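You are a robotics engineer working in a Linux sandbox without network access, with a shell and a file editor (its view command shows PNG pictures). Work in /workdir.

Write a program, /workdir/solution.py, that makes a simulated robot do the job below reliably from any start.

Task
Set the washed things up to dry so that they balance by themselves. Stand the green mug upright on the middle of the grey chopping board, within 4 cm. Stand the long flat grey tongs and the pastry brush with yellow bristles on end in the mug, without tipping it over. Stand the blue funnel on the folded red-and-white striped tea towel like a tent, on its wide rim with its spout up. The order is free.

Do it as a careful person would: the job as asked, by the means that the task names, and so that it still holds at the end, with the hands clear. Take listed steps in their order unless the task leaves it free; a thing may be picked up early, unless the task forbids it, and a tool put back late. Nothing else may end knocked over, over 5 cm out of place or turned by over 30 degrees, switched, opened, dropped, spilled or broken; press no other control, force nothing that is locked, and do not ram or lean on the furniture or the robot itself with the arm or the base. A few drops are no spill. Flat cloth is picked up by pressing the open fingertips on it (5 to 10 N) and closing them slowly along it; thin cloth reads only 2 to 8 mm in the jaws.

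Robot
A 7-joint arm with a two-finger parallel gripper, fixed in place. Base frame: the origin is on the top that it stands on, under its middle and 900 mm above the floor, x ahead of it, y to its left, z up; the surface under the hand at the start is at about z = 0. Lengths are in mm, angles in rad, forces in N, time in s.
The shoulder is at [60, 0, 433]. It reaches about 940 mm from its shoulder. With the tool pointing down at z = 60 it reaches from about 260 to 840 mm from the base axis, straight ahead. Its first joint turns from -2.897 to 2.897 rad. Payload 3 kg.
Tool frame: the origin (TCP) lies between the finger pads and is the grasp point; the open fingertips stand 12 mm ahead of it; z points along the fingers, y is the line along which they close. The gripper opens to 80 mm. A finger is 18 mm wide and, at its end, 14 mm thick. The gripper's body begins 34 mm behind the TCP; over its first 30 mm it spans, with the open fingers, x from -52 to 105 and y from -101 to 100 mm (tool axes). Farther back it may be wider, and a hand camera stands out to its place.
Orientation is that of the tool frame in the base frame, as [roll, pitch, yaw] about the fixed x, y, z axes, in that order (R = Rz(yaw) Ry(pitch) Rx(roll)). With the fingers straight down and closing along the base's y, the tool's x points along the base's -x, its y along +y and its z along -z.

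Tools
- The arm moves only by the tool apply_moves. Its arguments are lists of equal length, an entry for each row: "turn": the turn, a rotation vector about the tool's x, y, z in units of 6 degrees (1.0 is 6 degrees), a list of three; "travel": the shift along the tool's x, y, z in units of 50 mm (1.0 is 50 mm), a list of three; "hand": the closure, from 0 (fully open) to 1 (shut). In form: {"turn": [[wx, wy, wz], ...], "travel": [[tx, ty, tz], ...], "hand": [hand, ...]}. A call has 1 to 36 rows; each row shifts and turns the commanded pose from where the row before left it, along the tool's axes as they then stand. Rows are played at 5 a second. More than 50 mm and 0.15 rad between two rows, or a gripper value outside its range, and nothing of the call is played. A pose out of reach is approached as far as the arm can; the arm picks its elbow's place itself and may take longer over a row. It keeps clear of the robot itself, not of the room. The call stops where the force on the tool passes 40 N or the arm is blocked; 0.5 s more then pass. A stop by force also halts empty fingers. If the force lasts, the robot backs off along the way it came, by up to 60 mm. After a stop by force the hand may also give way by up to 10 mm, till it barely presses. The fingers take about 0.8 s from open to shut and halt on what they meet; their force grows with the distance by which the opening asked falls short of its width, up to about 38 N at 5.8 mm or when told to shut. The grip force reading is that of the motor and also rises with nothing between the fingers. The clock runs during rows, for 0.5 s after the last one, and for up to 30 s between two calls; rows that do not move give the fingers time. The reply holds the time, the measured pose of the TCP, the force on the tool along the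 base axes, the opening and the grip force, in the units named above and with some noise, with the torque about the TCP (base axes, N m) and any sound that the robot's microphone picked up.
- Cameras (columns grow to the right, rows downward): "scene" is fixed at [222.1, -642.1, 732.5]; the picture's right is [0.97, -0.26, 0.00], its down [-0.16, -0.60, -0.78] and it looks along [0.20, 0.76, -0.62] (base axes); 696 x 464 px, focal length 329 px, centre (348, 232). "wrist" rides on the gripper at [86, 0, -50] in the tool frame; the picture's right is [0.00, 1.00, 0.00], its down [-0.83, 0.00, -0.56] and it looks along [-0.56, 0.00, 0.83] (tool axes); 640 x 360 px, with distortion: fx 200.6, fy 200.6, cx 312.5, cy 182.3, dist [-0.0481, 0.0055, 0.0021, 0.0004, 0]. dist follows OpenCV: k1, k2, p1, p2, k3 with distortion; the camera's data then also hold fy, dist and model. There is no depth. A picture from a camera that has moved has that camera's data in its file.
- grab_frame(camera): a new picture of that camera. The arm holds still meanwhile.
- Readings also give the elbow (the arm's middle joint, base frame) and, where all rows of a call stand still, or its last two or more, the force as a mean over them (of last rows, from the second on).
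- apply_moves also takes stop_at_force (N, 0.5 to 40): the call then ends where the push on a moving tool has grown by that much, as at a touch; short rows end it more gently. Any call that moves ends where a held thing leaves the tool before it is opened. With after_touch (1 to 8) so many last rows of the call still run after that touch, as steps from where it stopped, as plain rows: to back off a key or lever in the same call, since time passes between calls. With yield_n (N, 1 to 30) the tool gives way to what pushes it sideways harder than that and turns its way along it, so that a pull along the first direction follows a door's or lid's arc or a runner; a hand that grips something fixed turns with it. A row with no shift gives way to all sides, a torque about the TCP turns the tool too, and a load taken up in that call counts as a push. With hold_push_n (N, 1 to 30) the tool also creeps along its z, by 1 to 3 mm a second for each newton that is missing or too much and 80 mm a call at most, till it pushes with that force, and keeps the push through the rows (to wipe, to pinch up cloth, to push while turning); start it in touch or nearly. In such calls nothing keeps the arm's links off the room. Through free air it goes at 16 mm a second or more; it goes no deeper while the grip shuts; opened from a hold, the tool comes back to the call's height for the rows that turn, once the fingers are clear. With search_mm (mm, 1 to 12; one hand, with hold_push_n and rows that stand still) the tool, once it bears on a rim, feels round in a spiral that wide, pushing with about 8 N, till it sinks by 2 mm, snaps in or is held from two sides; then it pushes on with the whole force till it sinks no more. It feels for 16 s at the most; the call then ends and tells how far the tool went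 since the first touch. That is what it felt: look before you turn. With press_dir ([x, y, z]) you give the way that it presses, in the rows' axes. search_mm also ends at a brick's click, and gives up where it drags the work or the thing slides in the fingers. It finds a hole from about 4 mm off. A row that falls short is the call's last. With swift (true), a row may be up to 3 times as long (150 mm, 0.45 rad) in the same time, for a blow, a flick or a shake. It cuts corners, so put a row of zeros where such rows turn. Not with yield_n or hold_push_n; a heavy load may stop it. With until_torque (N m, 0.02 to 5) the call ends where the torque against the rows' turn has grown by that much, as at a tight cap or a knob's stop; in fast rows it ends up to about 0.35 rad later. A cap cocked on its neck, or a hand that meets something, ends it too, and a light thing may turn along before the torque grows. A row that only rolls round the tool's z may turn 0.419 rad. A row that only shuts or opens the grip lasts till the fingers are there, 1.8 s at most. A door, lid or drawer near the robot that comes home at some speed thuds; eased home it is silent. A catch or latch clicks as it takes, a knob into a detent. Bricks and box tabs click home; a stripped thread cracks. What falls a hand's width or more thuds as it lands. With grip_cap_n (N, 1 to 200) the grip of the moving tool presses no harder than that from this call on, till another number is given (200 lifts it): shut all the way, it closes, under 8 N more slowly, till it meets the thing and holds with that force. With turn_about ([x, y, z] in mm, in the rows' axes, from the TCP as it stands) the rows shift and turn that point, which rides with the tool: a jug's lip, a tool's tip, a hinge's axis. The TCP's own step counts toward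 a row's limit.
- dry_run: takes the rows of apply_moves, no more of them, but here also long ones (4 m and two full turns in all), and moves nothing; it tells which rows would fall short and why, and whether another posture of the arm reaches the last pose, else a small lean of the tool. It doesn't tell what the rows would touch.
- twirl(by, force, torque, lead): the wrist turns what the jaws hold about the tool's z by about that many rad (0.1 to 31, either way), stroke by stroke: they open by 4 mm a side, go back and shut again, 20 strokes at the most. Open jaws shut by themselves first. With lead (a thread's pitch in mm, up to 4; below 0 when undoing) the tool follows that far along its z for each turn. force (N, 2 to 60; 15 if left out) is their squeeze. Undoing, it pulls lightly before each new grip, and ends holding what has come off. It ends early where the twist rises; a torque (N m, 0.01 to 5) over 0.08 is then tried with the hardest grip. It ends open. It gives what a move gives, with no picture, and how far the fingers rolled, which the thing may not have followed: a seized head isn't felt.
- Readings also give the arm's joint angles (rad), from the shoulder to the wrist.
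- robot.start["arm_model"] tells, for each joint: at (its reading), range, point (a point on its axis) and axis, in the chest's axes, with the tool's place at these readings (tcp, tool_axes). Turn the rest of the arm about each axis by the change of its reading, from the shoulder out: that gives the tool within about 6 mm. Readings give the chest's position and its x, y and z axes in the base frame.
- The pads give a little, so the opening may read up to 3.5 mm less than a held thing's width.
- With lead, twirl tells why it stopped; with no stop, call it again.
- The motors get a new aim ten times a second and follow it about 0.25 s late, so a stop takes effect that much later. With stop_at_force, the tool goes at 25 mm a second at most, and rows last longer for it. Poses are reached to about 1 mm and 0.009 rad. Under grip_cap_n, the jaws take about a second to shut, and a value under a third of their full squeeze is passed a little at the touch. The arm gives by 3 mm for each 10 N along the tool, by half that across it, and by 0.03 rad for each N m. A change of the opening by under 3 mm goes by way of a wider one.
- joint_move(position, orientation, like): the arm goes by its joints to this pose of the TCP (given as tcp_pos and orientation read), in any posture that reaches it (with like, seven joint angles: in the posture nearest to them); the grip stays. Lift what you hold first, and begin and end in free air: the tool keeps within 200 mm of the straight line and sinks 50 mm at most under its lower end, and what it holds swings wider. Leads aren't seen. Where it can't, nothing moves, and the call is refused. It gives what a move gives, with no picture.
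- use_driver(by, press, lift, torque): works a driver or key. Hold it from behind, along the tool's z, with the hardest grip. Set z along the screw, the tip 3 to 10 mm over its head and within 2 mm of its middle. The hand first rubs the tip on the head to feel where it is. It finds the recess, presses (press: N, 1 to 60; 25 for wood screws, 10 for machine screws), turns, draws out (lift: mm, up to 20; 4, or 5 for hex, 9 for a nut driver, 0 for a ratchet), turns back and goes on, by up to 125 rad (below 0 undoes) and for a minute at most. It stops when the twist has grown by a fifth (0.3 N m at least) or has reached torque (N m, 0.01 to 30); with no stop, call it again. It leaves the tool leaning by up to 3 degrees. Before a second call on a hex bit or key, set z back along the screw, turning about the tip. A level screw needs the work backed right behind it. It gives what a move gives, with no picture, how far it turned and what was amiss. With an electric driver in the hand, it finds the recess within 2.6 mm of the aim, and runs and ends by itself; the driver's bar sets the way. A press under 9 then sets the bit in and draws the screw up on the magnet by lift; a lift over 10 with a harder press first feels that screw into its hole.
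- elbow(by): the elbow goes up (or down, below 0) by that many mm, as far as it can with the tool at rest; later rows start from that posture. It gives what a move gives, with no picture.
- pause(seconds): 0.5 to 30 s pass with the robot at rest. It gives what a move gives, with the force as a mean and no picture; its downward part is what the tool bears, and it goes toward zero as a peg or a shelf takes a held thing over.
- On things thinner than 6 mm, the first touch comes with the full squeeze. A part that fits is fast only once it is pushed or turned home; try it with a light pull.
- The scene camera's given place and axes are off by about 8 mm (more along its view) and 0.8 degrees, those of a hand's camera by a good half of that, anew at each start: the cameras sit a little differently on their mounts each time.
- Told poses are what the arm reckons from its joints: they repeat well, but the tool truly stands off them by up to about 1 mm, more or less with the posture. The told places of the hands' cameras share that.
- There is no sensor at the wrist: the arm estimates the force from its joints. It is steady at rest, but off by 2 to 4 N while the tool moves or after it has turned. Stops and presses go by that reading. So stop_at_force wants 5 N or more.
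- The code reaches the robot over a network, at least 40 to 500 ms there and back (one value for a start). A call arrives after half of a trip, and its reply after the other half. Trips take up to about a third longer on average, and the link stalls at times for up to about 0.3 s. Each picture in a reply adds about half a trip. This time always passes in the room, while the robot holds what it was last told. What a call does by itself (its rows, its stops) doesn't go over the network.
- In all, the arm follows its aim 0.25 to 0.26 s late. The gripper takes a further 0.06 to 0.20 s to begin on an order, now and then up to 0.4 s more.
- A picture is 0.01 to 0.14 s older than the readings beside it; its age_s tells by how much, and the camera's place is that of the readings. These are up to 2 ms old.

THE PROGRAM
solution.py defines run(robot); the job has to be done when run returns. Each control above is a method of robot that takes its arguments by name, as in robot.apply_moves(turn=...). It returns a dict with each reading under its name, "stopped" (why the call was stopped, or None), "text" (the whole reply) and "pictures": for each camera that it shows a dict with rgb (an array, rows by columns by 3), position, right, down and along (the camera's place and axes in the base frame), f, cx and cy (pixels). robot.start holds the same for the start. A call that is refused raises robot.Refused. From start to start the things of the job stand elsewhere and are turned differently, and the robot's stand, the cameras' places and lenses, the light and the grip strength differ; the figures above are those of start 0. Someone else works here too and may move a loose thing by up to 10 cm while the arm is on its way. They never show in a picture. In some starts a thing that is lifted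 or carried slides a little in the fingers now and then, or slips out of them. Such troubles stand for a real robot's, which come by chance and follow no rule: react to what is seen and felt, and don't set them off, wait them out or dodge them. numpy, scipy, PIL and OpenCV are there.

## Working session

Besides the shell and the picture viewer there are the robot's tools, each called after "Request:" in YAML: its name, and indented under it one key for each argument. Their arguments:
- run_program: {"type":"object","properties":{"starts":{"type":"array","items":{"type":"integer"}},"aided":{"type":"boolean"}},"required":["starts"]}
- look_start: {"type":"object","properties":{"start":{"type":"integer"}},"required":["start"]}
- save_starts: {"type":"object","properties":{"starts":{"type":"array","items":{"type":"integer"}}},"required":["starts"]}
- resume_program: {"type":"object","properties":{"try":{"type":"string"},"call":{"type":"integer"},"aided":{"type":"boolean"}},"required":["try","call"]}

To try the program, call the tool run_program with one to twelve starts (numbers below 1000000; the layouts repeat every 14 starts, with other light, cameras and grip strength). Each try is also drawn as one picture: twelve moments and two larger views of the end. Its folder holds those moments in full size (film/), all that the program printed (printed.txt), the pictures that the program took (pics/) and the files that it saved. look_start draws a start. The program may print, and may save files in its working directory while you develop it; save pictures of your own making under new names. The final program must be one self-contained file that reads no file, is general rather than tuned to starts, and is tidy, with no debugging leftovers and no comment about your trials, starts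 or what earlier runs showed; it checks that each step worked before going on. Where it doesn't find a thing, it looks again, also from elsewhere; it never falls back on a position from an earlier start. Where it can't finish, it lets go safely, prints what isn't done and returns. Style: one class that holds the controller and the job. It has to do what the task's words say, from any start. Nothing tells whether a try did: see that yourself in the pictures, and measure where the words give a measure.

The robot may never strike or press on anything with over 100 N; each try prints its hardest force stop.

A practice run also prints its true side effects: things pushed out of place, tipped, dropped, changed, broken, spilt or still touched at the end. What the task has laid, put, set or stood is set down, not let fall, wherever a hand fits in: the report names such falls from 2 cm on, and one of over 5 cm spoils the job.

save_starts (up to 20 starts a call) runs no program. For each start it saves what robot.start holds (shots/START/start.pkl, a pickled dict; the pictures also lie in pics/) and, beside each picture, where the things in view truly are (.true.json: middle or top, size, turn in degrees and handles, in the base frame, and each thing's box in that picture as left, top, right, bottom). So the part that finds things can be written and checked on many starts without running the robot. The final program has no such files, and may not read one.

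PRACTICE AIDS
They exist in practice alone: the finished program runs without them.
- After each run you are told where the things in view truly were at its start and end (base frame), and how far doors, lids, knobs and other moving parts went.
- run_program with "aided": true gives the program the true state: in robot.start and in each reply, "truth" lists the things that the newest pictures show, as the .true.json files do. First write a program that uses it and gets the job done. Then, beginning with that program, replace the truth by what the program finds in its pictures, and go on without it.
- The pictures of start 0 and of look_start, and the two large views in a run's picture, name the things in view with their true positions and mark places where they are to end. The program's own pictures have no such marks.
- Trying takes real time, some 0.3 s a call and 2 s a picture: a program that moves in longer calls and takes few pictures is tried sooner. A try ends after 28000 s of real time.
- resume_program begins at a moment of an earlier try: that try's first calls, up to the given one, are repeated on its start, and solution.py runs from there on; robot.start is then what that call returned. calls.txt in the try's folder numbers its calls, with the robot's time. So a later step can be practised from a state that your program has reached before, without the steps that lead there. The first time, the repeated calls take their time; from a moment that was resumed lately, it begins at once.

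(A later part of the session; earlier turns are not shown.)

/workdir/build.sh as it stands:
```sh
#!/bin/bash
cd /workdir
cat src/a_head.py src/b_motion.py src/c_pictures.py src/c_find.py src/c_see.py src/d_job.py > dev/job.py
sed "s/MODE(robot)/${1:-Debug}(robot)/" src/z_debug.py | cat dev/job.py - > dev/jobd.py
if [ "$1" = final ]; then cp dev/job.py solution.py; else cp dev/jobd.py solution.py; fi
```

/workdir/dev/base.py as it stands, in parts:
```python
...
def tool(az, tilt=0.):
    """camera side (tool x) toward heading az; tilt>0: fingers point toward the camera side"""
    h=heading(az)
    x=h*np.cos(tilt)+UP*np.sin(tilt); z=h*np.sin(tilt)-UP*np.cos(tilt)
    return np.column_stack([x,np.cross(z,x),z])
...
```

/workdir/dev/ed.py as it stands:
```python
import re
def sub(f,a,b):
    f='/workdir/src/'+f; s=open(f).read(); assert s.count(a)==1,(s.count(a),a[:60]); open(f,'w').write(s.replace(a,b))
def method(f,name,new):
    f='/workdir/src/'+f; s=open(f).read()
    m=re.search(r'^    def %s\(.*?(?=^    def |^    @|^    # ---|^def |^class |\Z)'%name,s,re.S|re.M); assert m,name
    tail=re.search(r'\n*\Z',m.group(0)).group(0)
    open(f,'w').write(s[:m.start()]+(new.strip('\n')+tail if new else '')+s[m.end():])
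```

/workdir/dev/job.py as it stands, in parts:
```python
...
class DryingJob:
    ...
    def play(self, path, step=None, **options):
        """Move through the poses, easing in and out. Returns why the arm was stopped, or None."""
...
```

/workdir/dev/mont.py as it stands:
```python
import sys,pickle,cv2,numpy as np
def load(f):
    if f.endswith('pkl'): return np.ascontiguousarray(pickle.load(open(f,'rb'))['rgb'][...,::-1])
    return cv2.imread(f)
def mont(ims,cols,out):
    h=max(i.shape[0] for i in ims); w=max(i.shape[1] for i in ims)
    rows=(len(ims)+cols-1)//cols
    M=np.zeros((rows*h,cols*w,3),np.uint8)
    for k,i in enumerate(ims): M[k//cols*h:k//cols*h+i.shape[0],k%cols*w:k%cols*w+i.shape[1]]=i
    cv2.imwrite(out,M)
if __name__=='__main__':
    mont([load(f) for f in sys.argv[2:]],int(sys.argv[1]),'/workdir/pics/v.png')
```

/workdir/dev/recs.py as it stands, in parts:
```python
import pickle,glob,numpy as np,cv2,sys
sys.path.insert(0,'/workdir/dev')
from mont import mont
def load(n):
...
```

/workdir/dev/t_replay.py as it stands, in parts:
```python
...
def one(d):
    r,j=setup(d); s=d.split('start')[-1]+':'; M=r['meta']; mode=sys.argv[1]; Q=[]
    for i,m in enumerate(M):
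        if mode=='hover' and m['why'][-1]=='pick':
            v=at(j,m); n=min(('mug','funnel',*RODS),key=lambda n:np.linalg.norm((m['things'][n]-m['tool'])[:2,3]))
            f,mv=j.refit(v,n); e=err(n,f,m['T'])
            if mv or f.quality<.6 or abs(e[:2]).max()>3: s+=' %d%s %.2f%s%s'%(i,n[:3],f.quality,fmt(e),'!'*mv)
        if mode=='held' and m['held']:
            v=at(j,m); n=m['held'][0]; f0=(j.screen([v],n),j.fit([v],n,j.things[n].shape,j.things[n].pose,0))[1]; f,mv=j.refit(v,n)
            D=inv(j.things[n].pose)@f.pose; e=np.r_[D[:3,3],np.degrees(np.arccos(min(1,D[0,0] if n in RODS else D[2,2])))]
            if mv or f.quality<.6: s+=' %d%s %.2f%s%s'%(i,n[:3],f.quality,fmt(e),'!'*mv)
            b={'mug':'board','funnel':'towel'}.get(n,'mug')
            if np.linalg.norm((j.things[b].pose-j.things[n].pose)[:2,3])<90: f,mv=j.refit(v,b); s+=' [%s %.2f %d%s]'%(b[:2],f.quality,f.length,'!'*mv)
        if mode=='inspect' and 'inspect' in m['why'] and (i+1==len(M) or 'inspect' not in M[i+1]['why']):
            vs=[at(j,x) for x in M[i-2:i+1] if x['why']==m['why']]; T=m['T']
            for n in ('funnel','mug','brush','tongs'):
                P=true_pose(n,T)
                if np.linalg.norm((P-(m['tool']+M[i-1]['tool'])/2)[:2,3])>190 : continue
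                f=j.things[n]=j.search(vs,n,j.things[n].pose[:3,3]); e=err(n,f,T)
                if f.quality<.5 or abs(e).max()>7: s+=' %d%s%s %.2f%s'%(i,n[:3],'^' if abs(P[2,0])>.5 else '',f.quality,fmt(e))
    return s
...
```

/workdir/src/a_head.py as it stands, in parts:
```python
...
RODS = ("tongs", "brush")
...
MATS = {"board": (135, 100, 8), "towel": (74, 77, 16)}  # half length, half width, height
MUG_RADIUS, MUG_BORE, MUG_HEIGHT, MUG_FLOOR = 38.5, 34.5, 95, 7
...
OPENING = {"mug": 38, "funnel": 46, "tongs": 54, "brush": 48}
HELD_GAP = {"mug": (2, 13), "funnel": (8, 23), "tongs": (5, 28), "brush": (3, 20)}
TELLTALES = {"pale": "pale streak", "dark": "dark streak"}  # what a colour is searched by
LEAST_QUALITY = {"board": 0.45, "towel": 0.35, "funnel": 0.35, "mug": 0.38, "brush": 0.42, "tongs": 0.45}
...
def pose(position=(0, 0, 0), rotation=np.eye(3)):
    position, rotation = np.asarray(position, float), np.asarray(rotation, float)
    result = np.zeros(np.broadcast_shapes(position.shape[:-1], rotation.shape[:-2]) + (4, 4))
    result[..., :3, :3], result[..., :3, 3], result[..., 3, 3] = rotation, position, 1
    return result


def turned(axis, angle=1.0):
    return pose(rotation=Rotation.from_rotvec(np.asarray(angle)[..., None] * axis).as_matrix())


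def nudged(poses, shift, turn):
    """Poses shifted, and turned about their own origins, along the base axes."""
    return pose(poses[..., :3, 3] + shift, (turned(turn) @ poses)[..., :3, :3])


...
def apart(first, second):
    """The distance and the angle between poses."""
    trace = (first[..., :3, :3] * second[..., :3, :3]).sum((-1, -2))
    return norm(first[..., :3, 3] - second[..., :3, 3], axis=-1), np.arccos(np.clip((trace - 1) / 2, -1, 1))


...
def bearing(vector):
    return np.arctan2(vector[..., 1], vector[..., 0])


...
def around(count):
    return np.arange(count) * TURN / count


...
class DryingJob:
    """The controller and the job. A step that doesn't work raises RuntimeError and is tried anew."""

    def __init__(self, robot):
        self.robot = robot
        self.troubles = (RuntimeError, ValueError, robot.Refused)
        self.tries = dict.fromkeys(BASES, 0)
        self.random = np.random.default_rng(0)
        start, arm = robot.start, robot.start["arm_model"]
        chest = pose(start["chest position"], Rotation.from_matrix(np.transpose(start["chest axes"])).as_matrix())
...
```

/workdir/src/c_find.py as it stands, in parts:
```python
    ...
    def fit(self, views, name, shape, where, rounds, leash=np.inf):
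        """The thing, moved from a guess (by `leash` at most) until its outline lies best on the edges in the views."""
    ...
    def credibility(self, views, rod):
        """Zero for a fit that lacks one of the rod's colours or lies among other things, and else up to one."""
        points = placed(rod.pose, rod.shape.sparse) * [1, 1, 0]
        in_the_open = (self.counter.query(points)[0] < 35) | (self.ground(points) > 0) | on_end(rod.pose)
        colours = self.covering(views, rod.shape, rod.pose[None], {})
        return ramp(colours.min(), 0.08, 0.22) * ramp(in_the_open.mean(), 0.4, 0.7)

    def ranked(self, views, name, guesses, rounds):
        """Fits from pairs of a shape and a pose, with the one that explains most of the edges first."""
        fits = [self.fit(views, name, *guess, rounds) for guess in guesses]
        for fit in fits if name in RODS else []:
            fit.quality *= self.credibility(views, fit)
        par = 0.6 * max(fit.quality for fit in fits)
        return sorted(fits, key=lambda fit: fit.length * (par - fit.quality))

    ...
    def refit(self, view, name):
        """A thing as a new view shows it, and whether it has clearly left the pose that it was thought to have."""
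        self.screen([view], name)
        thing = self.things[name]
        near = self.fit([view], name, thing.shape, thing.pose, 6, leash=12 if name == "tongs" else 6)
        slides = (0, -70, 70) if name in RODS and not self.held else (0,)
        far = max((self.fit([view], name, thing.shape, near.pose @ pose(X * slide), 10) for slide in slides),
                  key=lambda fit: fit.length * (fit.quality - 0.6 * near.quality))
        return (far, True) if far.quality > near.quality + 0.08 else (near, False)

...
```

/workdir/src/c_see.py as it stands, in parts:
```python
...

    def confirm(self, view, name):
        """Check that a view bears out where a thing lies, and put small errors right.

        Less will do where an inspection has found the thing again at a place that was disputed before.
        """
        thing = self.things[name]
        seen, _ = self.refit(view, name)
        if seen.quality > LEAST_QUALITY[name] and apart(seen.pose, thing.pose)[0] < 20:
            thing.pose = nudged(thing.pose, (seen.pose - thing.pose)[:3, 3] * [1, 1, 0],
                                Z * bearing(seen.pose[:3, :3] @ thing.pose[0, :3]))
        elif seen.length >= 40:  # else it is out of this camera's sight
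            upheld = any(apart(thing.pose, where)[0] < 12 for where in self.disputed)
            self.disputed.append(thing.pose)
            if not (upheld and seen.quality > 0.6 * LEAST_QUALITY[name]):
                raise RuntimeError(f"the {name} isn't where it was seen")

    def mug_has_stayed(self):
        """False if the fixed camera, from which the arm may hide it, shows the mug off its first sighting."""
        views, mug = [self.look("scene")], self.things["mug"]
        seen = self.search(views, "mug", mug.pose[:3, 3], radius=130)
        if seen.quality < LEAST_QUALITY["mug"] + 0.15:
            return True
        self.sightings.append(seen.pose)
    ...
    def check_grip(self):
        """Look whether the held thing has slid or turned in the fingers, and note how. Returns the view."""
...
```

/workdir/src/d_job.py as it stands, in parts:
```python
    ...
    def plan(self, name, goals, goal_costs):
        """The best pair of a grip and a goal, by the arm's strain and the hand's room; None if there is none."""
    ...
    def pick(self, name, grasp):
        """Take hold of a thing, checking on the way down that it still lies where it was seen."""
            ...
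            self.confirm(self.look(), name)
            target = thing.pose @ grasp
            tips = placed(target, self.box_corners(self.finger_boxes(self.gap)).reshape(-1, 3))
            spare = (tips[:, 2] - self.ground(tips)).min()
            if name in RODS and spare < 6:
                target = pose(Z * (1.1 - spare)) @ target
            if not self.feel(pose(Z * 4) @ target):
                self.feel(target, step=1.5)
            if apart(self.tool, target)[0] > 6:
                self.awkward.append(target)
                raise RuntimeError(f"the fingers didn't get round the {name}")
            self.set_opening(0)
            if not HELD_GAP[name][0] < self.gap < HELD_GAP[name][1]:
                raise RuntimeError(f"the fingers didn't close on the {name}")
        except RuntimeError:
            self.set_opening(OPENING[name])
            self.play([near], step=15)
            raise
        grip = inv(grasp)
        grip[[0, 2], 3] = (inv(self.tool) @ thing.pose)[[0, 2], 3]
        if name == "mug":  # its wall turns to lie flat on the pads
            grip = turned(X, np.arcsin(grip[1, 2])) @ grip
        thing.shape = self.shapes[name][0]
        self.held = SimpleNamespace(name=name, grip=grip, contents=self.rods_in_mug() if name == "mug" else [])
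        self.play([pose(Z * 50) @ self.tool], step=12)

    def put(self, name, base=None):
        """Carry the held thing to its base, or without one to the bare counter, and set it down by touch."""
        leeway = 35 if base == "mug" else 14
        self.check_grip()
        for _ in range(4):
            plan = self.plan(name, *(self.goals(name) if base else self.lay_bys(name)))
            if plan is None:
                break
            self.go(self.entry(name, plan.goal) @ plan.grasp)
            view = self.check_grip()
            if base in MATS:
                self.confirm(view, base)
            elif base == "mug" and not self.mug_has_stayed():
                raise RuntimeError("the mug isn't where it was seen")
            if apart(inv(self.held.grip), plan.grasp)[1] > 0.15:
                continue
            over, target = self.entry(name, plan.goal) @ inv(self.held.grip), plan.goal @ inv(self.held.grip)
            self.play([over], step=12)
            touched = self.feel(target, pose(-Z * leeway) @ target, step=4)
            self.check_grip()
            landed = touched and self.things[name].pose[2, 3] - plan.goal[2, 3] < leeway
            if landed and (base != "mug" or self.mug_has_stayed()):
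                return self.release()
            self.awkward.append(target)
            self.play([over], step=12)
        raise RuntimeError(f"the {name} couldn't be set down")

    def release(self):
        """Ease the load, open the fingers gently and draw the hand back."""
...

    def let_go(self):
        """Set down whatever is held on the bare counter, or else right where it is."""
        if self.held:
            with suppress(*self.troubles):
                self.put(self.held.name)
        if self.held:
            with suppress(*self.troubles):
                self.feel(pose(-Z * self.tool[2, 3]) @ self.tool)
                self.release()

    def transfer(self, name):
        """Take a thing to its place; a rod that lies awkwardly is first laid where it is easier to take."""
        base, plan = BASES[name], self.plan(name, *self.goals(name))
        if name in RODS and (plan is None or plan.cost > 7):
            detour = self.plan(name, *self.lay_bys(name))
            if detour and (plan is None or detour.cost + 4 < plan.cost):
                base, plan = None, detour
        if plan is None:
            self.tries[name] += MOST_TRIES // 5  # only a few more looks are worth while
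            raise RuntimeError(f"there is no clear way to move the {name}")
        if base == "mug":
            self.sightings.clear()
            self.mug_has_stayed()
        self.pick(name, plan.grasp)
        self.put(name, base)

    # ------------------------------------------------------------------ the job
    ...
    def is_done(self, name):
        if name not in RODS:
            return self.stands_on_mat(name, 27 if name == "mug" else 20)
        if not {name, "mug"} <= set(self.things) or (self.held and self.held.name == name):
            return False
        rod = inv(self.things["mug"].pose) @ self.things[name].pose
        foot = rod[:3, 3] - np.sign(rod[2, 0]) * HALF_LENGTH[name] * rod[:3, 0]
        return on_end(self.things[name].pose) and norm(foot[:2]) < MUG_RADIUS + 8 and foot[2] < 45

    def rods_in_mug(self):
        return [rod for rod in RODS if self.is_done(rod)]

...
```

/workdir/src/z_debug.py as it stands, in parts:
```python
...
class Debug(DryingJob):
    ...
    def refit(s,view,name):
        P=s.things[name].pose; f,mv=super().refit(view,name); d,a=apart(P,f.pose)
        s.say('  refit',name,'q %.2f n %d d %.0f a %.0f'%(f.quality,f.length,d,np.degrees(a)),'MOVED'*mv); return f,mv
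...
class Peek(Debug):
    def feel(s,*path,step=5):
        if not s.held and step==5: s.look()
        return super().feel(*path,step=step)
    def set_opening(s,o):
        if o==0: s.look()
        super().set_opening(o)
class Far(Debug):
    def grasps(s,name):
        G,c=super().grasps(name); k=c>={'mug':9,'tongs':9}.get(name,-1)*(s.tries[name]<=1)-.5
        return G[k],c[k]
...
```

Request:
run_program:
  starts: [1019,1021,1010]
  aided: true

```text
start 1019: the program ran to its end; ended at 278 s after 156 calls; force stops 0; side effects: none; picture: runs/020_start1019/film.png
truly, at the start (base frame, mm): mug middle [820.0, 368.0, 48.0], turned -152.0 degrees; grey chopping board top [570.0, 40.0, 8.0], turned 180.0 degrees; grey tongs middle [525.0, 375.0, 7.0], turned 98.0 degrees; mug top [836.0, 377.0, 7.0], turned -152.0 degrees; yellow pastry brush middle [248.0, 280.0, 5.0], turned 83.0 degrees; funnel middle [334.0, -59.0, 63.0], turned 95.0 degrees; folded tea towel middle [550.0, -180.0, 8.0], turned 180.0 degrees; grey chopping board middle [570.0, 40.0, 4.0], turned 180.0 degrees; lemon middle [349.0, -271.0, 28.0]; lemon middle [410.0, -303.0, 28.0]; steel bowl of chopped herbs middle [769.0, -191.0, 35.0], turned 180.0 degrees
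truly, at the end (base frame, mm): mug middle [584.0, 37.0, 56.0], turned -89.0 degrees; grey chopping board top [570.0, 40.0, 8.0], turned 180.0 degrees; grey tongs middle [537.0, 82.0, 144.0], turned -33.0 degrees; mug top [584.0, 55.0, 15.0], turned -89.0 degrees; yellow pastry brush middle [564.0, 81.0, 111.0], turned 145.0 degrees; funnel middle [546.0, -169.0, 79.0], turned 98.0 degrees; folded tea towel middle [550.0, -180.0, 8.0], turned 180.0 degrees; lid middle [650.0, -500.0, 282.0], turned 180.0 degrees; lid middle [520.0, -500.0, 95.0], turned 180.0 degrees; lemon middle [410.0, -303.0, 28.0]; balsamic bottle middle [650.0, -500.0, 144.0], turned 180.0 degrees; garlic bulb middle [430.0, -400.0, 26.0], turned 180.0 degrees; lemon middle [349.0, -271.0, 28.0]; spice jar middle [520.0, -500.0, 50.0], turned 180.0 degrees; sprung leg of the tongs middle [545.0, 78.0, 153.0], turned to 2.6 degrees (shut 0.0, open 9.0)
truly, parts that move: sprung leg of the tongs turns from 0 (shut) to 9 (open) degrees: -0 at the start, -0 to 4 on the way, 2.6 at the end; head of the pepper mill turns from 0 (shut) to 360 (open) degrees: 0 at the start, 0 to 0 on the way, 0 at the end
Trying again: the funnel isn't where it was seen.
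Trying again: the fingers didn't close on the mug.
Trying again: the mug left the fingers.
Everything is set up to dry.

start 1021: the program ran to its end; ended at 384 s after 205 calls; force stops 0; side effects: none; picture: runs/020_start1021/film.png
truly, at the start (base frame, mm): mug middle [835.0, 381.0, 48.0], turned 33.0 degrees; grey chopping board top [543.0, 179.0, 8.0], turned 175.0 degrees; grey tongs middle [526.0, 432.0, 7.0], turned -22.0 degrees; mug top [820.0, 372.0, 7.0], turned 33.0 degrees; yellow pastry brush middle [289.0, 320.0, 5.0], turned 180.0 degrees; funnel middle [299.0, 180.0, 63.0], turned 4.0 degrees; folded tea towel middle [500.0, -130.0, 8.0], turned 180.0 degrees; sprung leg of the tongs middle [523.0, 434.0, 13.0], turned to -0.0 degrees (shut 0.0, open 9.0); grey chopping board middle [543.0, 179.0, 4.0], turned 175.0 degrees
truly, at the end (base frame, mm): mug middle [540.0, 145.0, 56.0], turned -84.0 degrees; grey tongs middle [496.0, 197.0, 144.0], turned -46.0 degrees; mug top [538.0, 163.0, 15.0], turned -84.0 degrees; yellow pastry brush middle [526.0, 160.0, 118.0], turned -171.0 degrees; funnel middle [491.0, -139.0, 79.0], turned -131.0 degrees; folded tea towel middle [500.0, -130.0, 8.0], turned 180.0 degrees; lid middle [600.0, -450.0, 282.0], turned 180.0 degrees; lid middle [470.0, -450.0, 95.0], turned 180.0 degrees; lemon middle [360.0, -253.0, 28.0]; balsamic bottle middle [600.0, -450.0, 144.0], turned 180.0 degrees; garlic bulb middle [380.0, -350.0, 26.0], turned 180.0 degrees; lemon middle [299.0, -221.0, 28.0]; spice jar middle [470.0, -450.0, 50.0], turned 180.0 degrees; steel bowl of chopped herbs middle [719.0, -141.0, 35.0], turned 180.0 degrees
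truly, parts that move: sprung leg of the tongs turns from 0 (shut) to 9 (open) degrees: -0 at the start, -0 to 4.3 on the way, 0.8 at the end; head of the pepper mill turns from 0 (shut) to 360 (open) degrees: 0 at the start, 0 to 0 on the way, 0 at the end
Trying again: the fingers didn't close on the mug.
Trying again: the fingers didn't close on the mug.
Trying again: the fingers didn't close on the mug.
Trying again: the fingers didn't close on the mug.
Everything is set up to dry.

start 1010: the program ran to its end; ended at 266 s after 148 calls; force stops 0; side effects: none; picture: runs/020_start1010/film.png
truly, at the start (base frame, mm): mug middle [583.0, 205.0, 48.0], turned -92.0 degrees; grey chopping board top [587.0, -57.0, 8.0], turned 3.0 degrees; grey tongs middle [834.0, 350.0, 7.0], turned 37.0 degrees; mug top [584.0, 223.0, 7.0], turned -92.0 degrees; yellow pastry brush middle [358.0, 169.0, 5.0], turned 138.0 degrees; funnel middle [275.0, -20.0, 63.0], turned 149.0 degrees; folded tea towel middle [550.0, -280.0, 8.0], turned 180.0 degrees; grey chopping board middle [587.0, -57.0, 4.0], turned 3.0 degrees
truly, at the end (base frame, mm): mug middle [583.0, -65.0, 56.0], turned -139.0 degrees; grey chopping board top [587.0, -57.0, 8.0], turned 3.0 degrees; grey tongs middle [571.0, -5.0, 143.0], turned -62.0 degrees; mug top [597.0, -53.0, 15.0], turned -139.0 degrees; yellow pastry brush middle [596.0, -47.0, 121.0], turned 61.0 degrees; funnel middle [539.0, -278.0, 79.0], turned 173.0 degrees; folded tea towel middle [550.0, -280.0, 8.0], turned -180.0 degrees; lid middle [650.0, -600.0, 282.0], turned -180.0 degrees; lemon middle [410.0, -403.0, 28.0]; lid middle [520.0, -600.0, 95.0], turned 180.0 degrees; lemon middle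 [349.0, -370.0, 28.0]; garlic bulb middle [430.0, -500.0, 26.0], turned -180.0 degrees; balsamic bottle middle [650.0, -600.0, 144.0], turned -180.0 degrees; spice jar middle [520.0, -600.0, 50.0], turned 180.0 degrees
truly, parts that move: sprung leg of the tongs turns from 0 (shut) to 9 (open) degrees: -0 at the start, -0 to 9 on the way, 0.9 at the end; top drawer slides from 0 (shut) to 495 (open) mm: 0 at the start, 0 to 0 on the way, 0 at the end; second drawer slides from 0 (shut) to 495 (open) mm: 0 at the start, 0 to 0 on the way, 0 at the end; head of the pepper mill turns from 0 (shut) to 360 (open) degrees: 0 at the start, 0 to 0 on the way, 0 at the end; right double base unit door turns from 0 (shut) to 108 (open) degrees: 0 at the start, 0 to 0 on the way, 0 at the end
Trying again: the fingers didn't close on the mug.
Everything is set up to dry.
```

```bash
cd /workdir && for s in 1019 1021 1010; do echo == $s; grep -E "plan (mug|tongs)|TROUBLE|held tongs|seen mug|release (tongs|mug)" runs/020_start$s/log.txt | sed -E 's/ wrist.*//; s/ q \[.*//; s/RuntimeError//; s/  +/ /g' | cut -c1-125 | head -19; python - <<EOF
import pickle
r=pickle.load(open('runs/020_start$s/rec.pkl','rb'))
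print([(i+1,l[2]['finger_gap'],l[2]['force']) for i,l in enumerate(r['log']) if l[0]=='apply_moves' and l[1]['hand']==[1.0,1.0] and l[1]['travel'][0]==[0,0,0]])
EOF
done
```

```text
== 1019
[13 39s] TROUBLE ("the funnel isn't where it was seen") [357. -71. 162.] gap 46.0
[49 84s] plan mug cost 11.5 at [63. 0. 76.] tilt 0.70 -> 0.70
[58 102s] TROUBLE ("the fingers didn't close on the mug") [755. 333. 111.] gap 38.0
[70 119s] seen mug [838. 376. 0.] [-0.88 -0.47 0. ] q 0.74 true [820, 368, 48] -152 0 [0, 95]
[70 119s] plan mug cost 3.0 at [ 18. -31. 81.] tilt 0.50 -> 0.50
[79 133s] plan mug cost 0.6 at [ 13. -35. 104.] tilt 0.50 -> 0.40
[80 138s] TROUBLE ('the mug left the fingers') [556. 44. 154.] gap 0.0
[86 146s] seen mug [581. 56. 8.] [ 0.02 -1. 0. ] q 0.78 done true [582, 38, 56] -89 0 [8, 103]
[86 146s] plan tongs cost 12.0 at [110. 0. 4.] tilt 0.20 -> 0.97
[86 146s] plan tongs cost 10.3 at [-115. 0. 3.] tilt 0.00 -> 0.00
[96 163s] held tongs gap 24.6 model [525. 369. 58.] -82 0 true [525, 374, 57] 97 1 [47, 67]
[96 163s] plan tongs cost 1.0 at [110. 0. 7.] tilt 0.20 -> 0.97
[98 168s] held tongs gap 24.6 model [524. 89. 276.] 150 67 true [525, 87, 272] -31 66 [129, 414]
[103 178s] held tongs gap 24.6 model [545. 77. 156.] 150 67 true [550, 72, 153] -32 63 [14, 293]
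[104 178s] release tongs lowest 14.9
[114 193s] seen mug [585. 54. 8.] [ 0.01 -1. 0. ] q 0.68 done true [584, 37, 56] -89 0 [8, 103]
[144 250s] seen mug [580. 55. 8.] [ 0.08 -1. 0. ] q 0.66 done true [584, 37, 56] -89 0 [8, 103]
[150 263s] seen mug [580. 54. 8.] [ 0.08 -1. 0. ] q 0.65 done true [584, 37, 56] -89 0 [8, 103]
[(32, 16.6, [0.0, 0.6, -0.7]), (56, 13.8, [0.9, 0.1, -0.1]), (77, 6.2, [0.5, -2.2, 1.8]), (94, 24.6, [-1.1, -0.1, 1.4]), (122, 14.5, [0.4, -0.1, 0.0])]
== 1021
[35 69s] plan mug cost 11.5 at [63. 0. 76.] tilt 0.70 -> 0.70
[44 87s] TROUBLE ("the fingers didn't close on the mug") [734. 339. 112.] gap 38.0
[56 103s] seen mug [822. 374. 0.] [-0.92 -0.39 0. ] q 0.63 true [835, 381, 48] 33 0 [0, 95]
[56 103s] plan mug cost 2.2 at [18. 31. 76.] tilt 0.35 -> 0.35
[65 117s] plan mug cost 0.6 at [15. 34. 77.] tilt 0.34 -> 0.44
[70 126s] release mug lowest 7.5
[80 137s] seen mug [537. 163. 8.] [ 0.09 -1. 0. ] q 0.77 done true [539, 145, 56] -86 0 [8, 103]
[80 137s] plan tongs cost 11.8 at [110. 0. 5.] tilt 0.35 -> 0.82
[80 137s] plan tongs cost 10.3 at [-115. 0. 3.] tilt 0.00 -> 0.00
[90 154s] held tongs gap 24.4 model [524. 434. 58.] 158 0 true [526, 432, 58] -23 1 [48, 68]
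[90 154s] plan tongs cost 0.9 at [111. -0. 8.] tilt 0.35 -> 0.82
[92 159s] held tongs gap 24.4 model [492. 209. 277.] 135 67 true [490, 208, 274] -47 67 [131, 417]
[97 168s] held tongs gap 24.4 model [506. 193. 159.] 134 67 true [505, 192, 157] -48 67 [14, 299]
[98 168s] release tongs lowest 18.0
[108 185s] seen mug [535. 161. 8.] [ 0.12 -0.99 0. ] q 0.66 true [539, 145, 56] -86 0 [8, 103]
[108 185s] plan mug cost 10.6 at [63. 0. 76.] tilt 0.70 -> 0.70
[117 207s] TROUBLE ("the fingers didn't close on the mug") [542. 70. 119.] gap 38.0
[123 214s] seen mug [535. 162. 8.] [ 0.12 -0.99 0. ] q 0.65 true [539, 145, 56] -86 0 [8, 103]
[123 214s] plan mug cost 10.6 at [63. 0. 76.] tilt 0.70 -> 0.70
[(18, 16.5, [-0.9, 0.8, 0.0]), (42, 0.0, [0.9, 0.0, -0.7]), (63, 5.9, [-0.9, -0.5, 3.2]), (88, 24.4, [0.7, 0.8, -0.5]), (115, 13.9, [-0.7, -0.7, 0.2]), (130, 13.9, [1.3, 0.5, 0.2]), (146, 12.5, [-0.2, 0.3, 1.0]), (185, 13.9, [0.4, -0.8, 0.0])]
== 1010
[35 70s] plan mug cost 10.7 at [63. 0. 76.] tilt 0.70 -> 0.70
[44 85s] TROUBLE ("the fingers didn't close on the mug") [580. 132. 111.] gap 37.8
[56 100s] seen mug [589. 224. 0.] [-0.08 -1. 0. ] q 0.74 true [584, 205, 48] -92 0 [0, 95]
[56 100s] plan mug cost 0.0 at [28. 23. 72.] tilt 0.00 -> 0.00
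[65 114s] plan mug cost 0.1 at [27. 23. 73.] tilt 0.00 -> 0.00
[70 122s] release mug lowest 8.5
[80 135s] seen mug [597. -50. 8.] [-0.75 -0.67 -0.01] q 0.78 done true [582, -63, 56] -139 0 [8, 103]
[80 135s] plan tongs cost 11.9 at [110. 0. 4.] tilt 0.20 -> 0.97
[80 135s] plan tongs cost 12.7 at [110. 0. 4.] tilt 0.20 -> 0.20
[90 149s] held tongs gap 24.6 model [830. 345. 58.] -143 1 true [835, 348, 57] 36 1 [48, 66]
[90 149s] plan tongs cost 1.0 at [111. 0. 7.] tilt 0.20 -> 0.97
[92 153s] held tongs gap 24.4 model [564. 7. 276.] 120 67 true [549, 29, 259] -62 62 [121, 396]
[97 163s] held tongs gap 24.4 model [576. -13. 156.] 120 67 true [570, -6, 143] -61 56 [13, 273]
[98 163s] release tongs lowest 15.1
[108 178s] seen mug [599. -54. 8.] [-0.77 -0.64 -0.01] q 0.65 done true [583, -65, 56] -139 0 [8, 103]
[136 236s] seen mug [598. -54. 8.] [-0.76 -0.65 -0.01] q 0.64 done true [583, -65, 56] -139 0 [8, 103]
[142 250s] seen mug [597. -54. 8.] [-0.76 -0.66 -0.01] q 0.66 done true [583, -65, 56] -139 0 [8, 103]
[(18, 16.8, [-1.4, 1.2, 0.8]), (42, 14.0, [-1.5, 0.7, -0.9]), (63, 4.8, [-0.8, 1.1, 0.4]), (88, 24.6, [-1.7, -0.8, 1.5]), (116, 14.6, [0.9, -0.3, 1.0])]
```

```bash
cd /workdir && export OMP_NUM_THREADS=1 && cat > /tmp/e5.py <<'EOF'
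import sys; sys.path.insert(0,'/workdir/dev')
from ed import *
sub('a_head.py','"mug": (2, 13)','"mug": (2, 16)')
sub('c_find.py','''        for fit in fits if name in RODS else []:
            fit.quality *= self.credibility(views, fit)
''','''        for fit in fits:
            if name in RODS:
                fit.quality *= self.credibility(views, fit)
            elif name == "mug" and name in self.things:  # from afar, a handle in front looks like one behind
                fit.quality -= 0.02 * apart(fit.pose, self.things[name].pose)[1]
''')
sub('c_find.py','''        slides = (0, -70, 70) if name in RODS and not self.held else (0,)
        far = max((self.fit([view], name, thing.shape, near.pose @ pose(X * slide), 10) for slide in slides),
''','''        slides = pose(np.outer((0, -70, 70) if name in RODS and not self.held else 0, X))
        starts = near.pose @ (turned(Z, around(2)) if name == "mug" else slides)
        far = max((self.fit([view], name, thing.shape, start, 10) for start in starts),
''')
method('c_see.py','confirm','''
    def confirm(self, view, name):
        """Check that a view bears out where a thing lies; for a thing to be gripped, put small errors right.

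        Less will do where an inspection has found the thing again at a place that was disputed before.
        """
        thing = self.things[name]
        seen, _ = self.refit(view, name)
        distance, angle = apart(seen.pose, thing.pose)
        if seen.length < 40:  # it is out of this camera's sight
            return
        if seen.quality < LEAST_QUALITY[name] or distance > 20:
            upheld = any(apart(thing.pose, where)[0] < 12 for where in self.disputed)
            self.disputed.append(thing.pose)
            if not upheld or seen.quality < 0.6 * LEAST_QUALITY[name]:
                raise RuntimeError(f"the {name} isn't where it was seen")
        elif name not in MATS:
            thing.pose = nudged(thing.pose, (seen.pose - thing.pose)[:3, 3] * [1, 1, 0],
                                Z * bearing(seen.pose[:3, :3] @ thing.pose[0, :3]))
            if angle > 1:
                raise RuntimeError(f"the {name} faces another way than it seemed to")
''')
sub('d_job.py','''            if apart(self.tool, target)[0] > 6:
                self.awkward.append(target)
                raise RuntimeError(f"the fingers didn't get round the {name}")
            self.set_opening(0)
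            if not HELD_GAP[name][0] < self.gap < HELD_GAP[name][1]:
                raise RuntimeError(f"the fingers didn't close on the {name}")
''','''            if apart(self.tool, target)[0] < 6:
                self.set_opening(0)
            if not HELD_GAP[name][0] < self.gap < HELD_GAP[name][1]:
                self.awkward.append(target)
                raise RuntimeError(f"the fingers didn't get hold of the {name}")
''')
sub('d_job.py','''        self.play([pose(Z * 50) @ self.tool], step=12)

''','''
    def lift(self):
        """Raise the held thing a little; a mug that has slid to the fingertips is set down again."""
        self.play([pose(Z * 50) @ self.tool], step=12)
        self.check_grip()
        if self.held.name == "mug" and inv(self.held.grip)[2, 3] > MUG_HEIGHT + 3:
            self.set_down_here()
            raise RuntimeError("the mug slid in the fingers")

''')
sub('d_job.py','''        self.check_grip()
        for _ in range(4):''','''        for _ in range(4):''')
sub('d_job.py','''    def let_go(self):''','''    def set_down_here(self):
        self.feel(pose(-Z * self.tool[2, 3]) @ self.tool)
        self.release()

    def let_go(self):''')
sub('d_job.py','''                self.feel(pose(-Z * self.tool[2, 3]) @ self.tool)
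                self.release()
''','''                self.set_down_here()
''')
sub('d_job.py','''        self.pick(name, plan.grasp)
''','''        self.pick(name, plan.grasp)
        self.lift()
''')
sub('d_job.py','27 if name == "mug" else 20','29 if name == "mug" and self.rods_in_mug() else 20')
sub('z_debug.py',"k=c>={'mug':9,'tongs':9}.get(name,-1)*(s.tries[name]<=1)-.5","k=c>={'mug':9,'tongs':3.9}.get(name,-1)*(s.tries[name]<=2)-.5")
EOF
python /tmp/e5.py && ./build.sh Far && sed -i "s/hover' and m\['why'\]\[-1\]=='pick'/hover' and m['why'][-1] in ('pick','feel')/" dev/t_replay.py && python dev/t_replay.py hover 010 012 014 018 | grep -o -E "^[0-9]+:|[0-9]+mug [0-9.]+\([^)]*\)!?" | tr '\n' ' '; echo; python dev/t_replay.py held 012 014 018 | grep -o -E "^[0-9]+:|[0-9]+mug [0-9.]+\([^)]*\)!" | tr '\n' ' '; sed -n 38,48p runs/019_start2001/calls.txt | tr '\n' ';'
```

```text
155: 158: 12mug 0.71(-1 4 0 -1) 161: 162: 163: 164: 165: 12mug 0.65(3 1 0 -1) 166: 167: 12mug 0.63(1 2 0 -0)! 182: 184: 12mug 0.76(-1 1 0 0)! 185: 186: 187: 188: 189: 191: 192: 193: 12mug 0.65(3 3 0 -1) 1008: 12mug 0.66(1 -1 0 -162)! 1015: 1016: 12mug 0.52(2 1 0 0) 1019: 1020: 14mug 0.07(51 77 0 4) 1021: 1024: 1026: 14mug 0.77(0 4 0 1) 15mug 0.75(0 3 0 1) 1028: 1031: 1032: 
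182: 184: 185: 186: 187: 188: 189: 191: 192: 193: 1008: 20mug 0.80(-5 0 3 2)! 1015: 1016: 1019: 1020: 1021: 1024: 1026: 1028: 19mug 0.80(-4 0 2 2)! 1031: 1032: 38 90.3 s apply_moves;39 90.5 s grab_frame;40 92.3 s apply_moves;41 92.6 s grab_frame;42 94.6 s apply_moves;43 94.8 s grab_frame;44 97.9 s apply_moves;45 98.1 s grab_frame;46 100.0 s apply_moves;47 100.2 s grab_frame;48 102.1 s apply_moves;
```

Request:
run_program:
  starts: [1019,1021]
  aided: true

```text
start 1019: the program ran to its end; ended at 301 s after 169 calls; force stops 0; side effects: none; picture: runs/021_start1019/film.png
truly, at the start (base frame, mm): mug middle [820.0, 368.0, 48.0], turned -152.0 degrees; grey chopping board top [570.0, 40.0, 8.0], turned 180.0 degrees; grey tongs middle [525.0, 375.0, 7.0], turned 98.0 degrees; mug top [836.0, 377.0, 7.0], turned -152.0 degrees; yellow pastry brush middle [248.0, 280.0, 5.0], turned 83.0 degrees; funnel middle [334.0, -59.0, 63.0], turned 95.0 degrees; folded tea towel middle [550.0, -180.0, 8.0], turned 180.0 degrees; grey chopping board middle [570.0, 40.0, 4.0], turned 180.0 degrees; lemon middle [349.0, -271.0, 28.0]; lemon middle [410.0, -303.0, 28.0]; steel bowl of chopped herbs middle [769.0, -191.0, 35.0], turned 180.0 degrees
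truly, at the end (base frame, mm): mug middle [573.0, 49.0, 56.0], turned 73.0 degrees; grey tongs middle [530.0, -8.0, 143.0], turned 46.0 degrees; yellow pastry brush middle [561.0, 25.0, 121.0], turned -77.0 degrees; funnel middle [549.0, -172.0, 79.0], turned 95.0 degrees; folded tea towel middle [550.0, -180.0, 8.0], turned 180.0 degrees; lid middle [650.0, -500.0, 282.0], turned 180.0 degrees; lid middle [520.0, -500.0, 95.0], turned 180.0 degrees; lemon middle [410.0, -303.0, 28.0]; balsamic bottle middle [650.0, -500.0, 144.0], turned 180.0 degrees; garlic bulb middle [430.0, -400.0, 26.0], turned 180.0 degrees; lemon middle [349.0, -271.0, 28.0]; sprung leg of the tongs middle [534.0, -5.0, 151.0], turned to 0.9 degrees (shut 0.0, open 9.0); spice jar middle [520.0, -500.0, 50.0], turned 180.0 degrees
truly, parts that move: sprung leg of the tongs turns from 0 (shut) to 9 (open) degrees: -0 at the start, -0 to 3.9 on the way, 0.9 at the end; head of the pepper mill turns from 0 (shut) to 360 (open) degrees: 0 at the start, 0 to 0 on the way, 0 at the end
Trying again: the tongs left the fingers.
Trying again: the tongs isn't where it was seen.
Everything is set up to dry.

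start 1021: the program ran to its end; ended at 381 s after 220 calls; force stops 0; side effects: none; picture: runs/021_start1021/film.png
truly, at the start (base frame, mm): mug middle [835.0, 381.0, 48.0], turned 33.0 degrees; grey chopping board top [543.0, 179.0, 8.0], turned 175.0 degrees; grey tongs middle [526.0, 432.0, 7.0], turned -22.0 degrees; mug top [820.0, 372.0, 7.0], turned 33.0 degrees; yellow pastry brush middle [289.0, 320.0, 5.0], turned 180.0 degrees; funnel middle [299.0, 180.0, 63.0], turned 4.0 degrees; folded tea towel middle [500.0, -130.0, 8.0], turned 180.0 degrees; sprung leg of the tongs middle [523.0, 434.0, 13.0], turned to -0.0 degrees (shut 0.0, open 9.0); grey chopping board middle [543.0, 179.0, 4.0], turned 175.0 degrees
truly, at the end (base frame, mm): mug middle [551.0, 173.0, 56.0], turned -39.0 degrees; grey chopping board top [543.0, 179.0, 8.0], turned 175.0 degrees; grey tongs middle [488.0, 207.0, 144.0], turned -30.0 degrees; mug top [537.0, 184.0, 15.0], turned -39.0 degrees; yellow pastry brush middle [517.0, 210.0, 111.0], turned 146.0 degrees; funnel middle [491.0, -140.0, 79.0], turned -131.0 degrees; folded tea towel middle [500.0, -130.0, 8.0], turned 180.0 degrees; lid middle [600.0, -450.0, 282.0], turned 180.0 degrees; lid middle [470.0, -450.0, 95.0], turned 180.0 degrees; lemon middle [360.0, -253.0, 28.0]; balsamic bottle middle [600.0, -450.0, 144.0], turned 180.0 degrees; garlic bulb middle [380.0, -350.0, 26.0], turned 180.0 degrees; lemon middle [299.0, -221.0, 28.0]; spice jar middle [470.0, -450.0, 50.0], turned 180.0 degrees; steel bowl of chopped herbs middle [719.0, -141.0, 35.0], turned 180.0 degrees
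truly, parts that move: sprung leg of the tongs turns from 0 (shut) to 9 (open) degrees: -0 at the start, -0 to 4 on the way, 1.5 at the end; head of the pepper mill turns from 0 (shut) to 360 (open) degrees: 0 at the start, 0 to 0 on the way, 0 at the end
Trying again: the mug couldn't be set down.
Trying again: the tongs isn't where it was seen.
Everything is set up to dry.
```

Request:
resume_program:
  try: "019_start2001"
  call: 48
  aided: true

```text
start 2001: the program ran to its end; ended at 355 s after 149 calls; force stops 0; side effects: none; picture: runs/022_start2001/film.png
truly, at the start (base frame, mm): mug middle [835.0, 381.0, 48.0], turned 33.0 degrees; grey chopping board top [543.0, 179.0, 8.0], turned 175.0 degrees; grey tongs middle [526.0, 432.0, 7.0], turned -22.0 degrees; mug top [820.0, 372.0, 7.0], turned 33.0 degrees; yellow pastry brush middle [289.0, 320.0, 5.0], turned 180.0 degrees; funnel middle [299.0, 180.0, 63.0], turned 4.0 degrees; folded tea towel middle [500.0, -130.0, 8.0], turned 180.0 degrees; sprung leg of the tongs middle [523.0, 434.0, 13.0], turned to -0.0 degrees (shut 0.0, open 9.0)
truly, at the end (base frame, mm): mug middle [885.0, 484.0, 48.0], turned 43.0 degrees; grey chopping board top [543.0, 179.0, 8.0], turned 175.0 degrees; grey tongs middle [526.0, 432.0, 7.0], turned -22.0 degrees; mug top [872.0, 472.0, 7.0], turned 43.0 degrees; yellow pastry brush middle [289.0, 320.0, 5.0], turned 180.0 degrees; funnel middle [493.0, -138.0, 79.0], turned -131.0 degrees; folded tea towel middle [500.0, -130.0, 8.0], turned 180.0 degrees
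truly, parts that move: sprung leg of the tongs turns from 0 (shut) to 9 (open) degrees: -0 at the start, -0 to -0 on the way, -0 at the end; head of the pepper mill turns from 0 (shut) to 360 (open) degrees: 0 at the start, 0 to 0 on the way, 0 at the end
Trying again: the mug couldn't be set down.
Trying again: the mug couldn't be set down.
Trying again: there is no clear way to move the mug.
Trying again: there is no clear way to move the mug.
Trying again: there is no clear way to move the mug.
Trying again: there is no clear way to move the mug.
Not done: mug, tongs, brush
```

```bash
cd /workdir && for s in 021_start1019 021_start1021 022_start2001; do echo == $s; grep -E "plan (mug|tongs)|TROUBLE|held (mug|tongs)|refit (mug|tongs)|release (mug)" runs/$s/log.txt | sed -E 's/ wrist.*//; s/ q \[.*//; s/RuntimeError//; s/  +/ /g; s/ [0-9]+s\]/]/' | cut -c1-110 | awk -v n=$([ $s = 021_start1021 ] && echo 33 || echo 18) 'NR<=n'; done
```

```text
== 021_start1019
[35] plan mug cost 11.4 at [63. 0. 76.] tilt 0.70 -> 0.70
[37] refit mug q 0.70 n 191 d 0 a 0 
[39] refit mug q 0.69 n 219 d 0 a 0 
[44] held mug gap 13.8 model [821. 367. 98.] -152 0 true [820, 367, 98] -152 0 [50, 145]
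[44] refit mug q 0.75 n 237 d 2 a 0 
[44] plan mug cost 0.7 at [63. 0. 75.] tilt 0.70 -> 0.70
[46] held mug gap 13.8 model [574. 49. 97.] 73 1 true [575, 50, 97] 73 0 [49, 145]
[46] refit mug q 0.77 n 240 d 2 a 1 
[49] held mug gap 13.8 model [572. 48. 55.] 73 0 true [573, 49, 56] 73 0 [8, 104]
[49] refit mug q 0.79 n 239 d 3 a 1 
[49] release mug lowest 7.8
[59] plan tongs cost 5.0 at [65. 0. 4.] tilt 0.20 -> 0.97
[62] refit tongs q 0.87 n 199 d 5 a 2 
[64] refit tongs q 0.89 n 231 d 2 a 1 
[68] TROUBLE ('the tongs left the fingers') [533. 307. 65.] gap 0.0
[80] plan tongs cost 5.0 at [65. 0. -1.] tilt 0.19 -> 0.97
[83] refit tongs q 0.84 n 263 d 1 a 0 
[85] refit tongs q 0.49 n 172 d 58 a 16 MOVED
== 021_start1021
[35] plan mug cost 14.6 at [-34. 12. 78.] tilt 0.35 -> 0.35
[37] refit mug q 0.57 n 194 d 2 a 3 
[39] refit mug q 0.62 n 191 d 1 a 1 
[44] held mug gap 5.9 model [822. 381. 81.] 33 20 true [842, 386, 115] 37 18 [48, 181]
[44] refit mug q 0.15 n 242 d 26 a 11 MOVED
[44] plan mug cost 0.7 at [-34. 12. 78.] tilt 0.35 -> 0.70
[46] held mug gap 5.9 model [545. 170. 97.] -80 0 true [545, 161, 136] -70 38 [56, 216]
[46] refit mug q 0.14 n 232 d 21 a 1 MOVED
[49] held mug gap 5.9 model [545. 169. 41.] -80 0 true [545, 161, 80] -70 39 [0, 160]
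[49] refit mug q 0.19 n 257 d 25 a 7 MOVED
[50] plan mug cost 0.3 at [-34. 12. 78.] tilt 0.70 -> 0.70
[52] held mug gap 5.9 model [539. 170. 97.] -102 0 true [537, 162, 136] -92 38 [56, 215]
[52] refit mug q 0.19 n 246 d 24 a 4 MOVED
[55] held mug gap 5.9 model [541. 170. 41.] -103 0 true [538, 162, 80] -93 38 [0, 160]
[55] refit mug q 0.27 n 269 d 43 a 21 MOVED
[56] plan mug cost 0.4 at [-34. 12. 78.] tilt 0.70 -> 0.70
[58] held mug gap 5.9 model [537. 170. 97.] -125 0 true [532, 165, 136] -115 39 [56, 216]
[58] refit mug q 0.16 n 232 d 32 a 60 MOVED
[61] held mug gap 5.9 model [537. 171. 42.] -125 0 true [531, 165, 81] -115 38 [2, 161]
[61] refit mug q 0.32 n 282 d 51 a 77 MOVED
[62] plan mug cost 0.5 at [-34. 12. 78.] tilt 0.70 -> 0.70
[64] held mug gap 5.9 model [535. 174. 98.] -147 0 true [528, 170, 137] -137 38 [57, 217]
[64] refit mug q 0.14 n 220 d 22 a 4 MOVED
[67] held mug gap 5.9 model [535. 174. 41.] -147 0 true [528, 171, 80] -137 39 [1, 160]
[67] refit mug q 0.17 n 219 d 30 a 53 MOVED
[68] TROUBLE ("the mug couldn't be set down") [584. 192. 129.] gap 5.9
[68] plan mug cost 1.5 at [-34. 12. 78.] tilt 0.70 -> 0.70
[70] held mug gap 5.9 model [345. 408. 88.] -43 1 true [349, 402, 127] -33 39 [47, 207]
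[70] refit mug q 0.04 n 196 d 4 a 1 
[73] held mug gap 5.9 model [344. 408. 33.] -43 0 true [349, 402, 72] -33 38 [-7, 152]
[73] refit mug q 0.02 n 186 d 5 a 1 
[74] plan mug cost 0.5 at [-34. 12. 78.] tilt 0.70 -> 0.70
[76] held mug gap 5.9 model [283. 398. 90.] -37 1 true [290, 393, 129] -27 39 [49, 209]
== 022_start2001
[19] plan mug cost 19.6 at [-36. 0. 78.] tilt 0.65 -> 0.65
[21] refit mug q 0.85 n 191 d 3 a 2 
[23] refit mug q 0.86 n 195 d 0 a 1 
[28] held mug gap 5.9 model [830. 449. 71.] 39 37 true [862, 472, 133] 37 36 [60, 206]
[28] refit mug q 0.00 n 191 d 0 a 0 
[28] plan mug None 16
[28] TROUBLE ("the mug couldn't be set down") [811. 432. 128.] gap 5.9
[28] plan mug None 60
[29] release mug lowest -42.1
[45] plan mug cost 17.9 at [-36. 0. 78.] tilt 0.65 -> 0.65
[47] refit mug q 0.78 n 182 d 3 a 2 
[49] refit mug q 0.80 n 193 d 1 a 1 
[54] held mug gap 4.4 model [826. 444. 71.] 30 37 true [858, 468, 132] 46 35 [57, 208]
[54] refit mug q 0.00 n 219 d 0 a 0 
[54] plan mug None 16
[54] TROUBLE ("the mug couldn't be set down") [805. 431. 128.] gap 4.4
[54] plan mug None 60
[55] release mug lowest -42.5
```

```bash
cd /workdir && python - <<'EOF'
import sys; sys.path.insert(0,'/workdir/dev')
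from ed import *
sub('d_job.py','turned(X, np.arcsin(grip[1, 2]))','turned(X, -np.arcsin(grip[1, 2]))')
sub('c_see.py','''f"the {name} isn't where it was seen"''','''f"the {name} may have been moved"''')
sub('d_job.py','''"the mug isn't where it was seen"''','''"the mug may have been moved"''')
EOF
./build.sh Debug; ls runs/019_start2000/pics | grep png | sed 's/_wrist.png//; s/_scene.png/S/' | tr '\n' ' '
```

```text
000S 000 003 006 008 011 013 016 018 024 027 030 038 040 042 045 047 053 056 059 067 069 071 072S 074 076 082 085 086S 091 092S 099 101 103 106 108 114 116 117 125 128 130 133 135 137 138S 140 142 148 150 151S 155 156S 163 165 167 169 171 173 176 178 180 
```

Request:
resume_program:
  try: "019_start2001"
  call: 48
  aided: true

```text
start 2001: the program ran to its end; ended at 367 s after 138 calls; force stops 0; side effects: none; picture: runs/023_start2001/film.png
truly, at the start (base frame, mm): mug middle [835.0, 381.0, 48.0], turned 33.0 degrees; grey chopping board top [543.0, 179.0, 8.0], turned 175.0 degrees; grey tongs middle [526.0, 432.0, 7.0], turned -22.0 degrees; mug top [820.0, 372.0, 7.0], turned 33.0 degrees; yellow pastry brush middle [289.0, 320.0, 5.0], turned 180.0 degrees; funnel middle [299.0, 180.0, 63.0], turned 4.0 degrees; folded tea towel middle [500.0, -130.0, 8.0], turned 180.0 degrees; sprung leg of the tongs middle [523.0, 434.0, 13.0], turned to -0.0 degrees (shut 0.0, open 9.0)
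truly, at the end (base frame, mm): mug middle [548.0, 185.0, 56.0], turned 60.0 degrees; grey chopping board top [543.0, 179.0, 8.0], turned 175.0 degrees; grey tongs middle [494.0, 138.0, 143.0], turned 34.0 degrees; mug top [539.0, 169.0, 15.0], turned 60.0 degrees; yellow pastry brush middle [517.0, 163.0, 119.0], turned -116.0 degrees; funnel middle [493.0, -138.0, 79.0], turned -131.0 degrees; folded tea towel middle [500.0, -130.0, 8.0], turned 180.0 degrees; lid middle [600.0, -450.0, 282.0], turned 180.0 degrees; lid middle [470.0, -450.0, 95.0], turned 180.0 degrees; lemon middle [360.0, -253.0, 28.0]; balsamic bottle middle [600.0, -450.0, 144.0], turned 180.0 degrees; garlic bulb middle [380.0, -350.0, 26.0], turned 180.0 degrees; lemon middle [299.0, -221.0, 28.0]; spice jar middle [470.0, -450.0, 50.0], turned 180.0 degrees; steel bowl of chopped herbs middle [719.0, -141.0, 35.0], turned 180.0 degrees
truly, parts that move: sprung leg of the tongs turns from 0 (shut) to 9 (open) degrees: -0 at the start, -0 to 4 on the way, 0.5 at the end; head of the pepper mill turns from 0 (shut) to 360 (open) degrees: 0 at the start, 0 to 0 on the way, 0 at the end; third drawer slides from 0 (shut) to 495 (open) mm: 0 at the start, 0 to 0 on the way, 0 at the end
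Trying again: the fingers didn't get hold of the mug.
Trying again: the mug faces another way than it seemed to.
Everything is set up to dry.
```

```bash
cd /workdir && grep -E "plan mug|TROUBLE|held mug|refit mug|release mug|seen mug" runs/023_start2001/log.txt | sed -E 's/ wrist.*//; s/ q \[.*//; s/RuntimeError//; s/  +/ /g; s/ [0-9]+s\]/]/' | cut -c1-110 | head -22; python - <<'EOF'
import cv2,sys; sys.path.insert(0,'dev')
from mont import mont
P='runs/019_start2000/pics/'
mont([cv2.resize(cv2.imread(P+n+'_wrist.png'),None,fx=.7,fy=.7) for n in ('101','108','114','116','117','128')],3,'pics/v.png')
EOF
sed -n 86,102p runs/019_start2000/calls.txt | tr '\n' ';'
```

```text
[11] plan mug cost 11.6 at [63. 0. 76.] tilt 0.70 -> 0.70
[13] refit mug q 0.74 n 154 d 1 a 0 
[15] refit mug q 0.69 n 183 d 0 a 2 
[20] TROUBLE ("the fingers didn't get hold of the mug") [786. 381. 112.] gap 38.0
[32] seen mug [843. 457. 0.] [-0.89 -0.46 0. ] q 0.84 true [854, 466, 48] 37 0 [0, 95]
[32] plan mug cost 11.6 at [63. 0. 76.] tilt 0.70 -> 0.70
[34] refit mug q 0.79 n 177 d 4 a 170 MOVED
[34] TROUBLE ('the mug faces another way than it seemed to') [762. 415. 136.] gap 38.4
[46] seen mug [842. 457. 0.] [0.83 0.56 0. ] q 0.84 true [854, 466, 48] 37 0 [0, 95]
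[46] plan mug cost 19.7 at [-36. 0. 78.] tilt 0.65 -> 0.65
[48] refit mug q 0.86 n 192 d 3 a 3 
[50] refit mug q 0.86 n 193 d 0 a 2 
[55] held mug gap 5.9 model [859. 472. 137.] 39 37 true [863, 473, 132] 37 35 [60, 205]
[55] refit mug q 0.69 n 284 d 5 a 3 
[55] plan mug cost 0.3 at [-36. -1. 78.] tilt 0.65 -> 0.00
[57] held mug gap 5.9 model [548. 187. 96.] 61 0 true [549, 186, 90] 60 2 [41, 140]
[57] refit mug q 0.69 n 276 d 5 a 3 
[60] held mug gap 5.9 model [548. 186. 62.] 61 0 true [548, 185, 56] 60 1 [7, 105]
[60] refit mug q 0.71 n 279 d 5 a 3 
[60] release mug lowest 14.0
[70] seen mug [538. 169. 8.] [0.52 0.85 0. ] q 0.77 done true [548, 185, 56] 60 0 [8, 103]
[98] seen mug [539. 169. 8.] [0.51 0.86 0. ] q 0.62 done true [548, 185, 56] 60 0 [8, 103]
86 145.8 s apply_moves;87 145.9 s grab_frame;88 157.5 s apply_moves;89 157.6 s grab_frame;90 159.4 s apply_moves;91 159.5 s grab_frame;92 161.7 s apply_moves;93 163.2 s apply_moves;94 164.8 s apply_moves;95 166.6 s apply_moves;96 166.6 s grab_frame;97 170.4 s apply_moves;98 170.5 s grab_frame;99 171.5 s grab_frame;100 175.1 s apply_moves;101 176.0 s apply_moves;102 177.2 s apply_moves;
```

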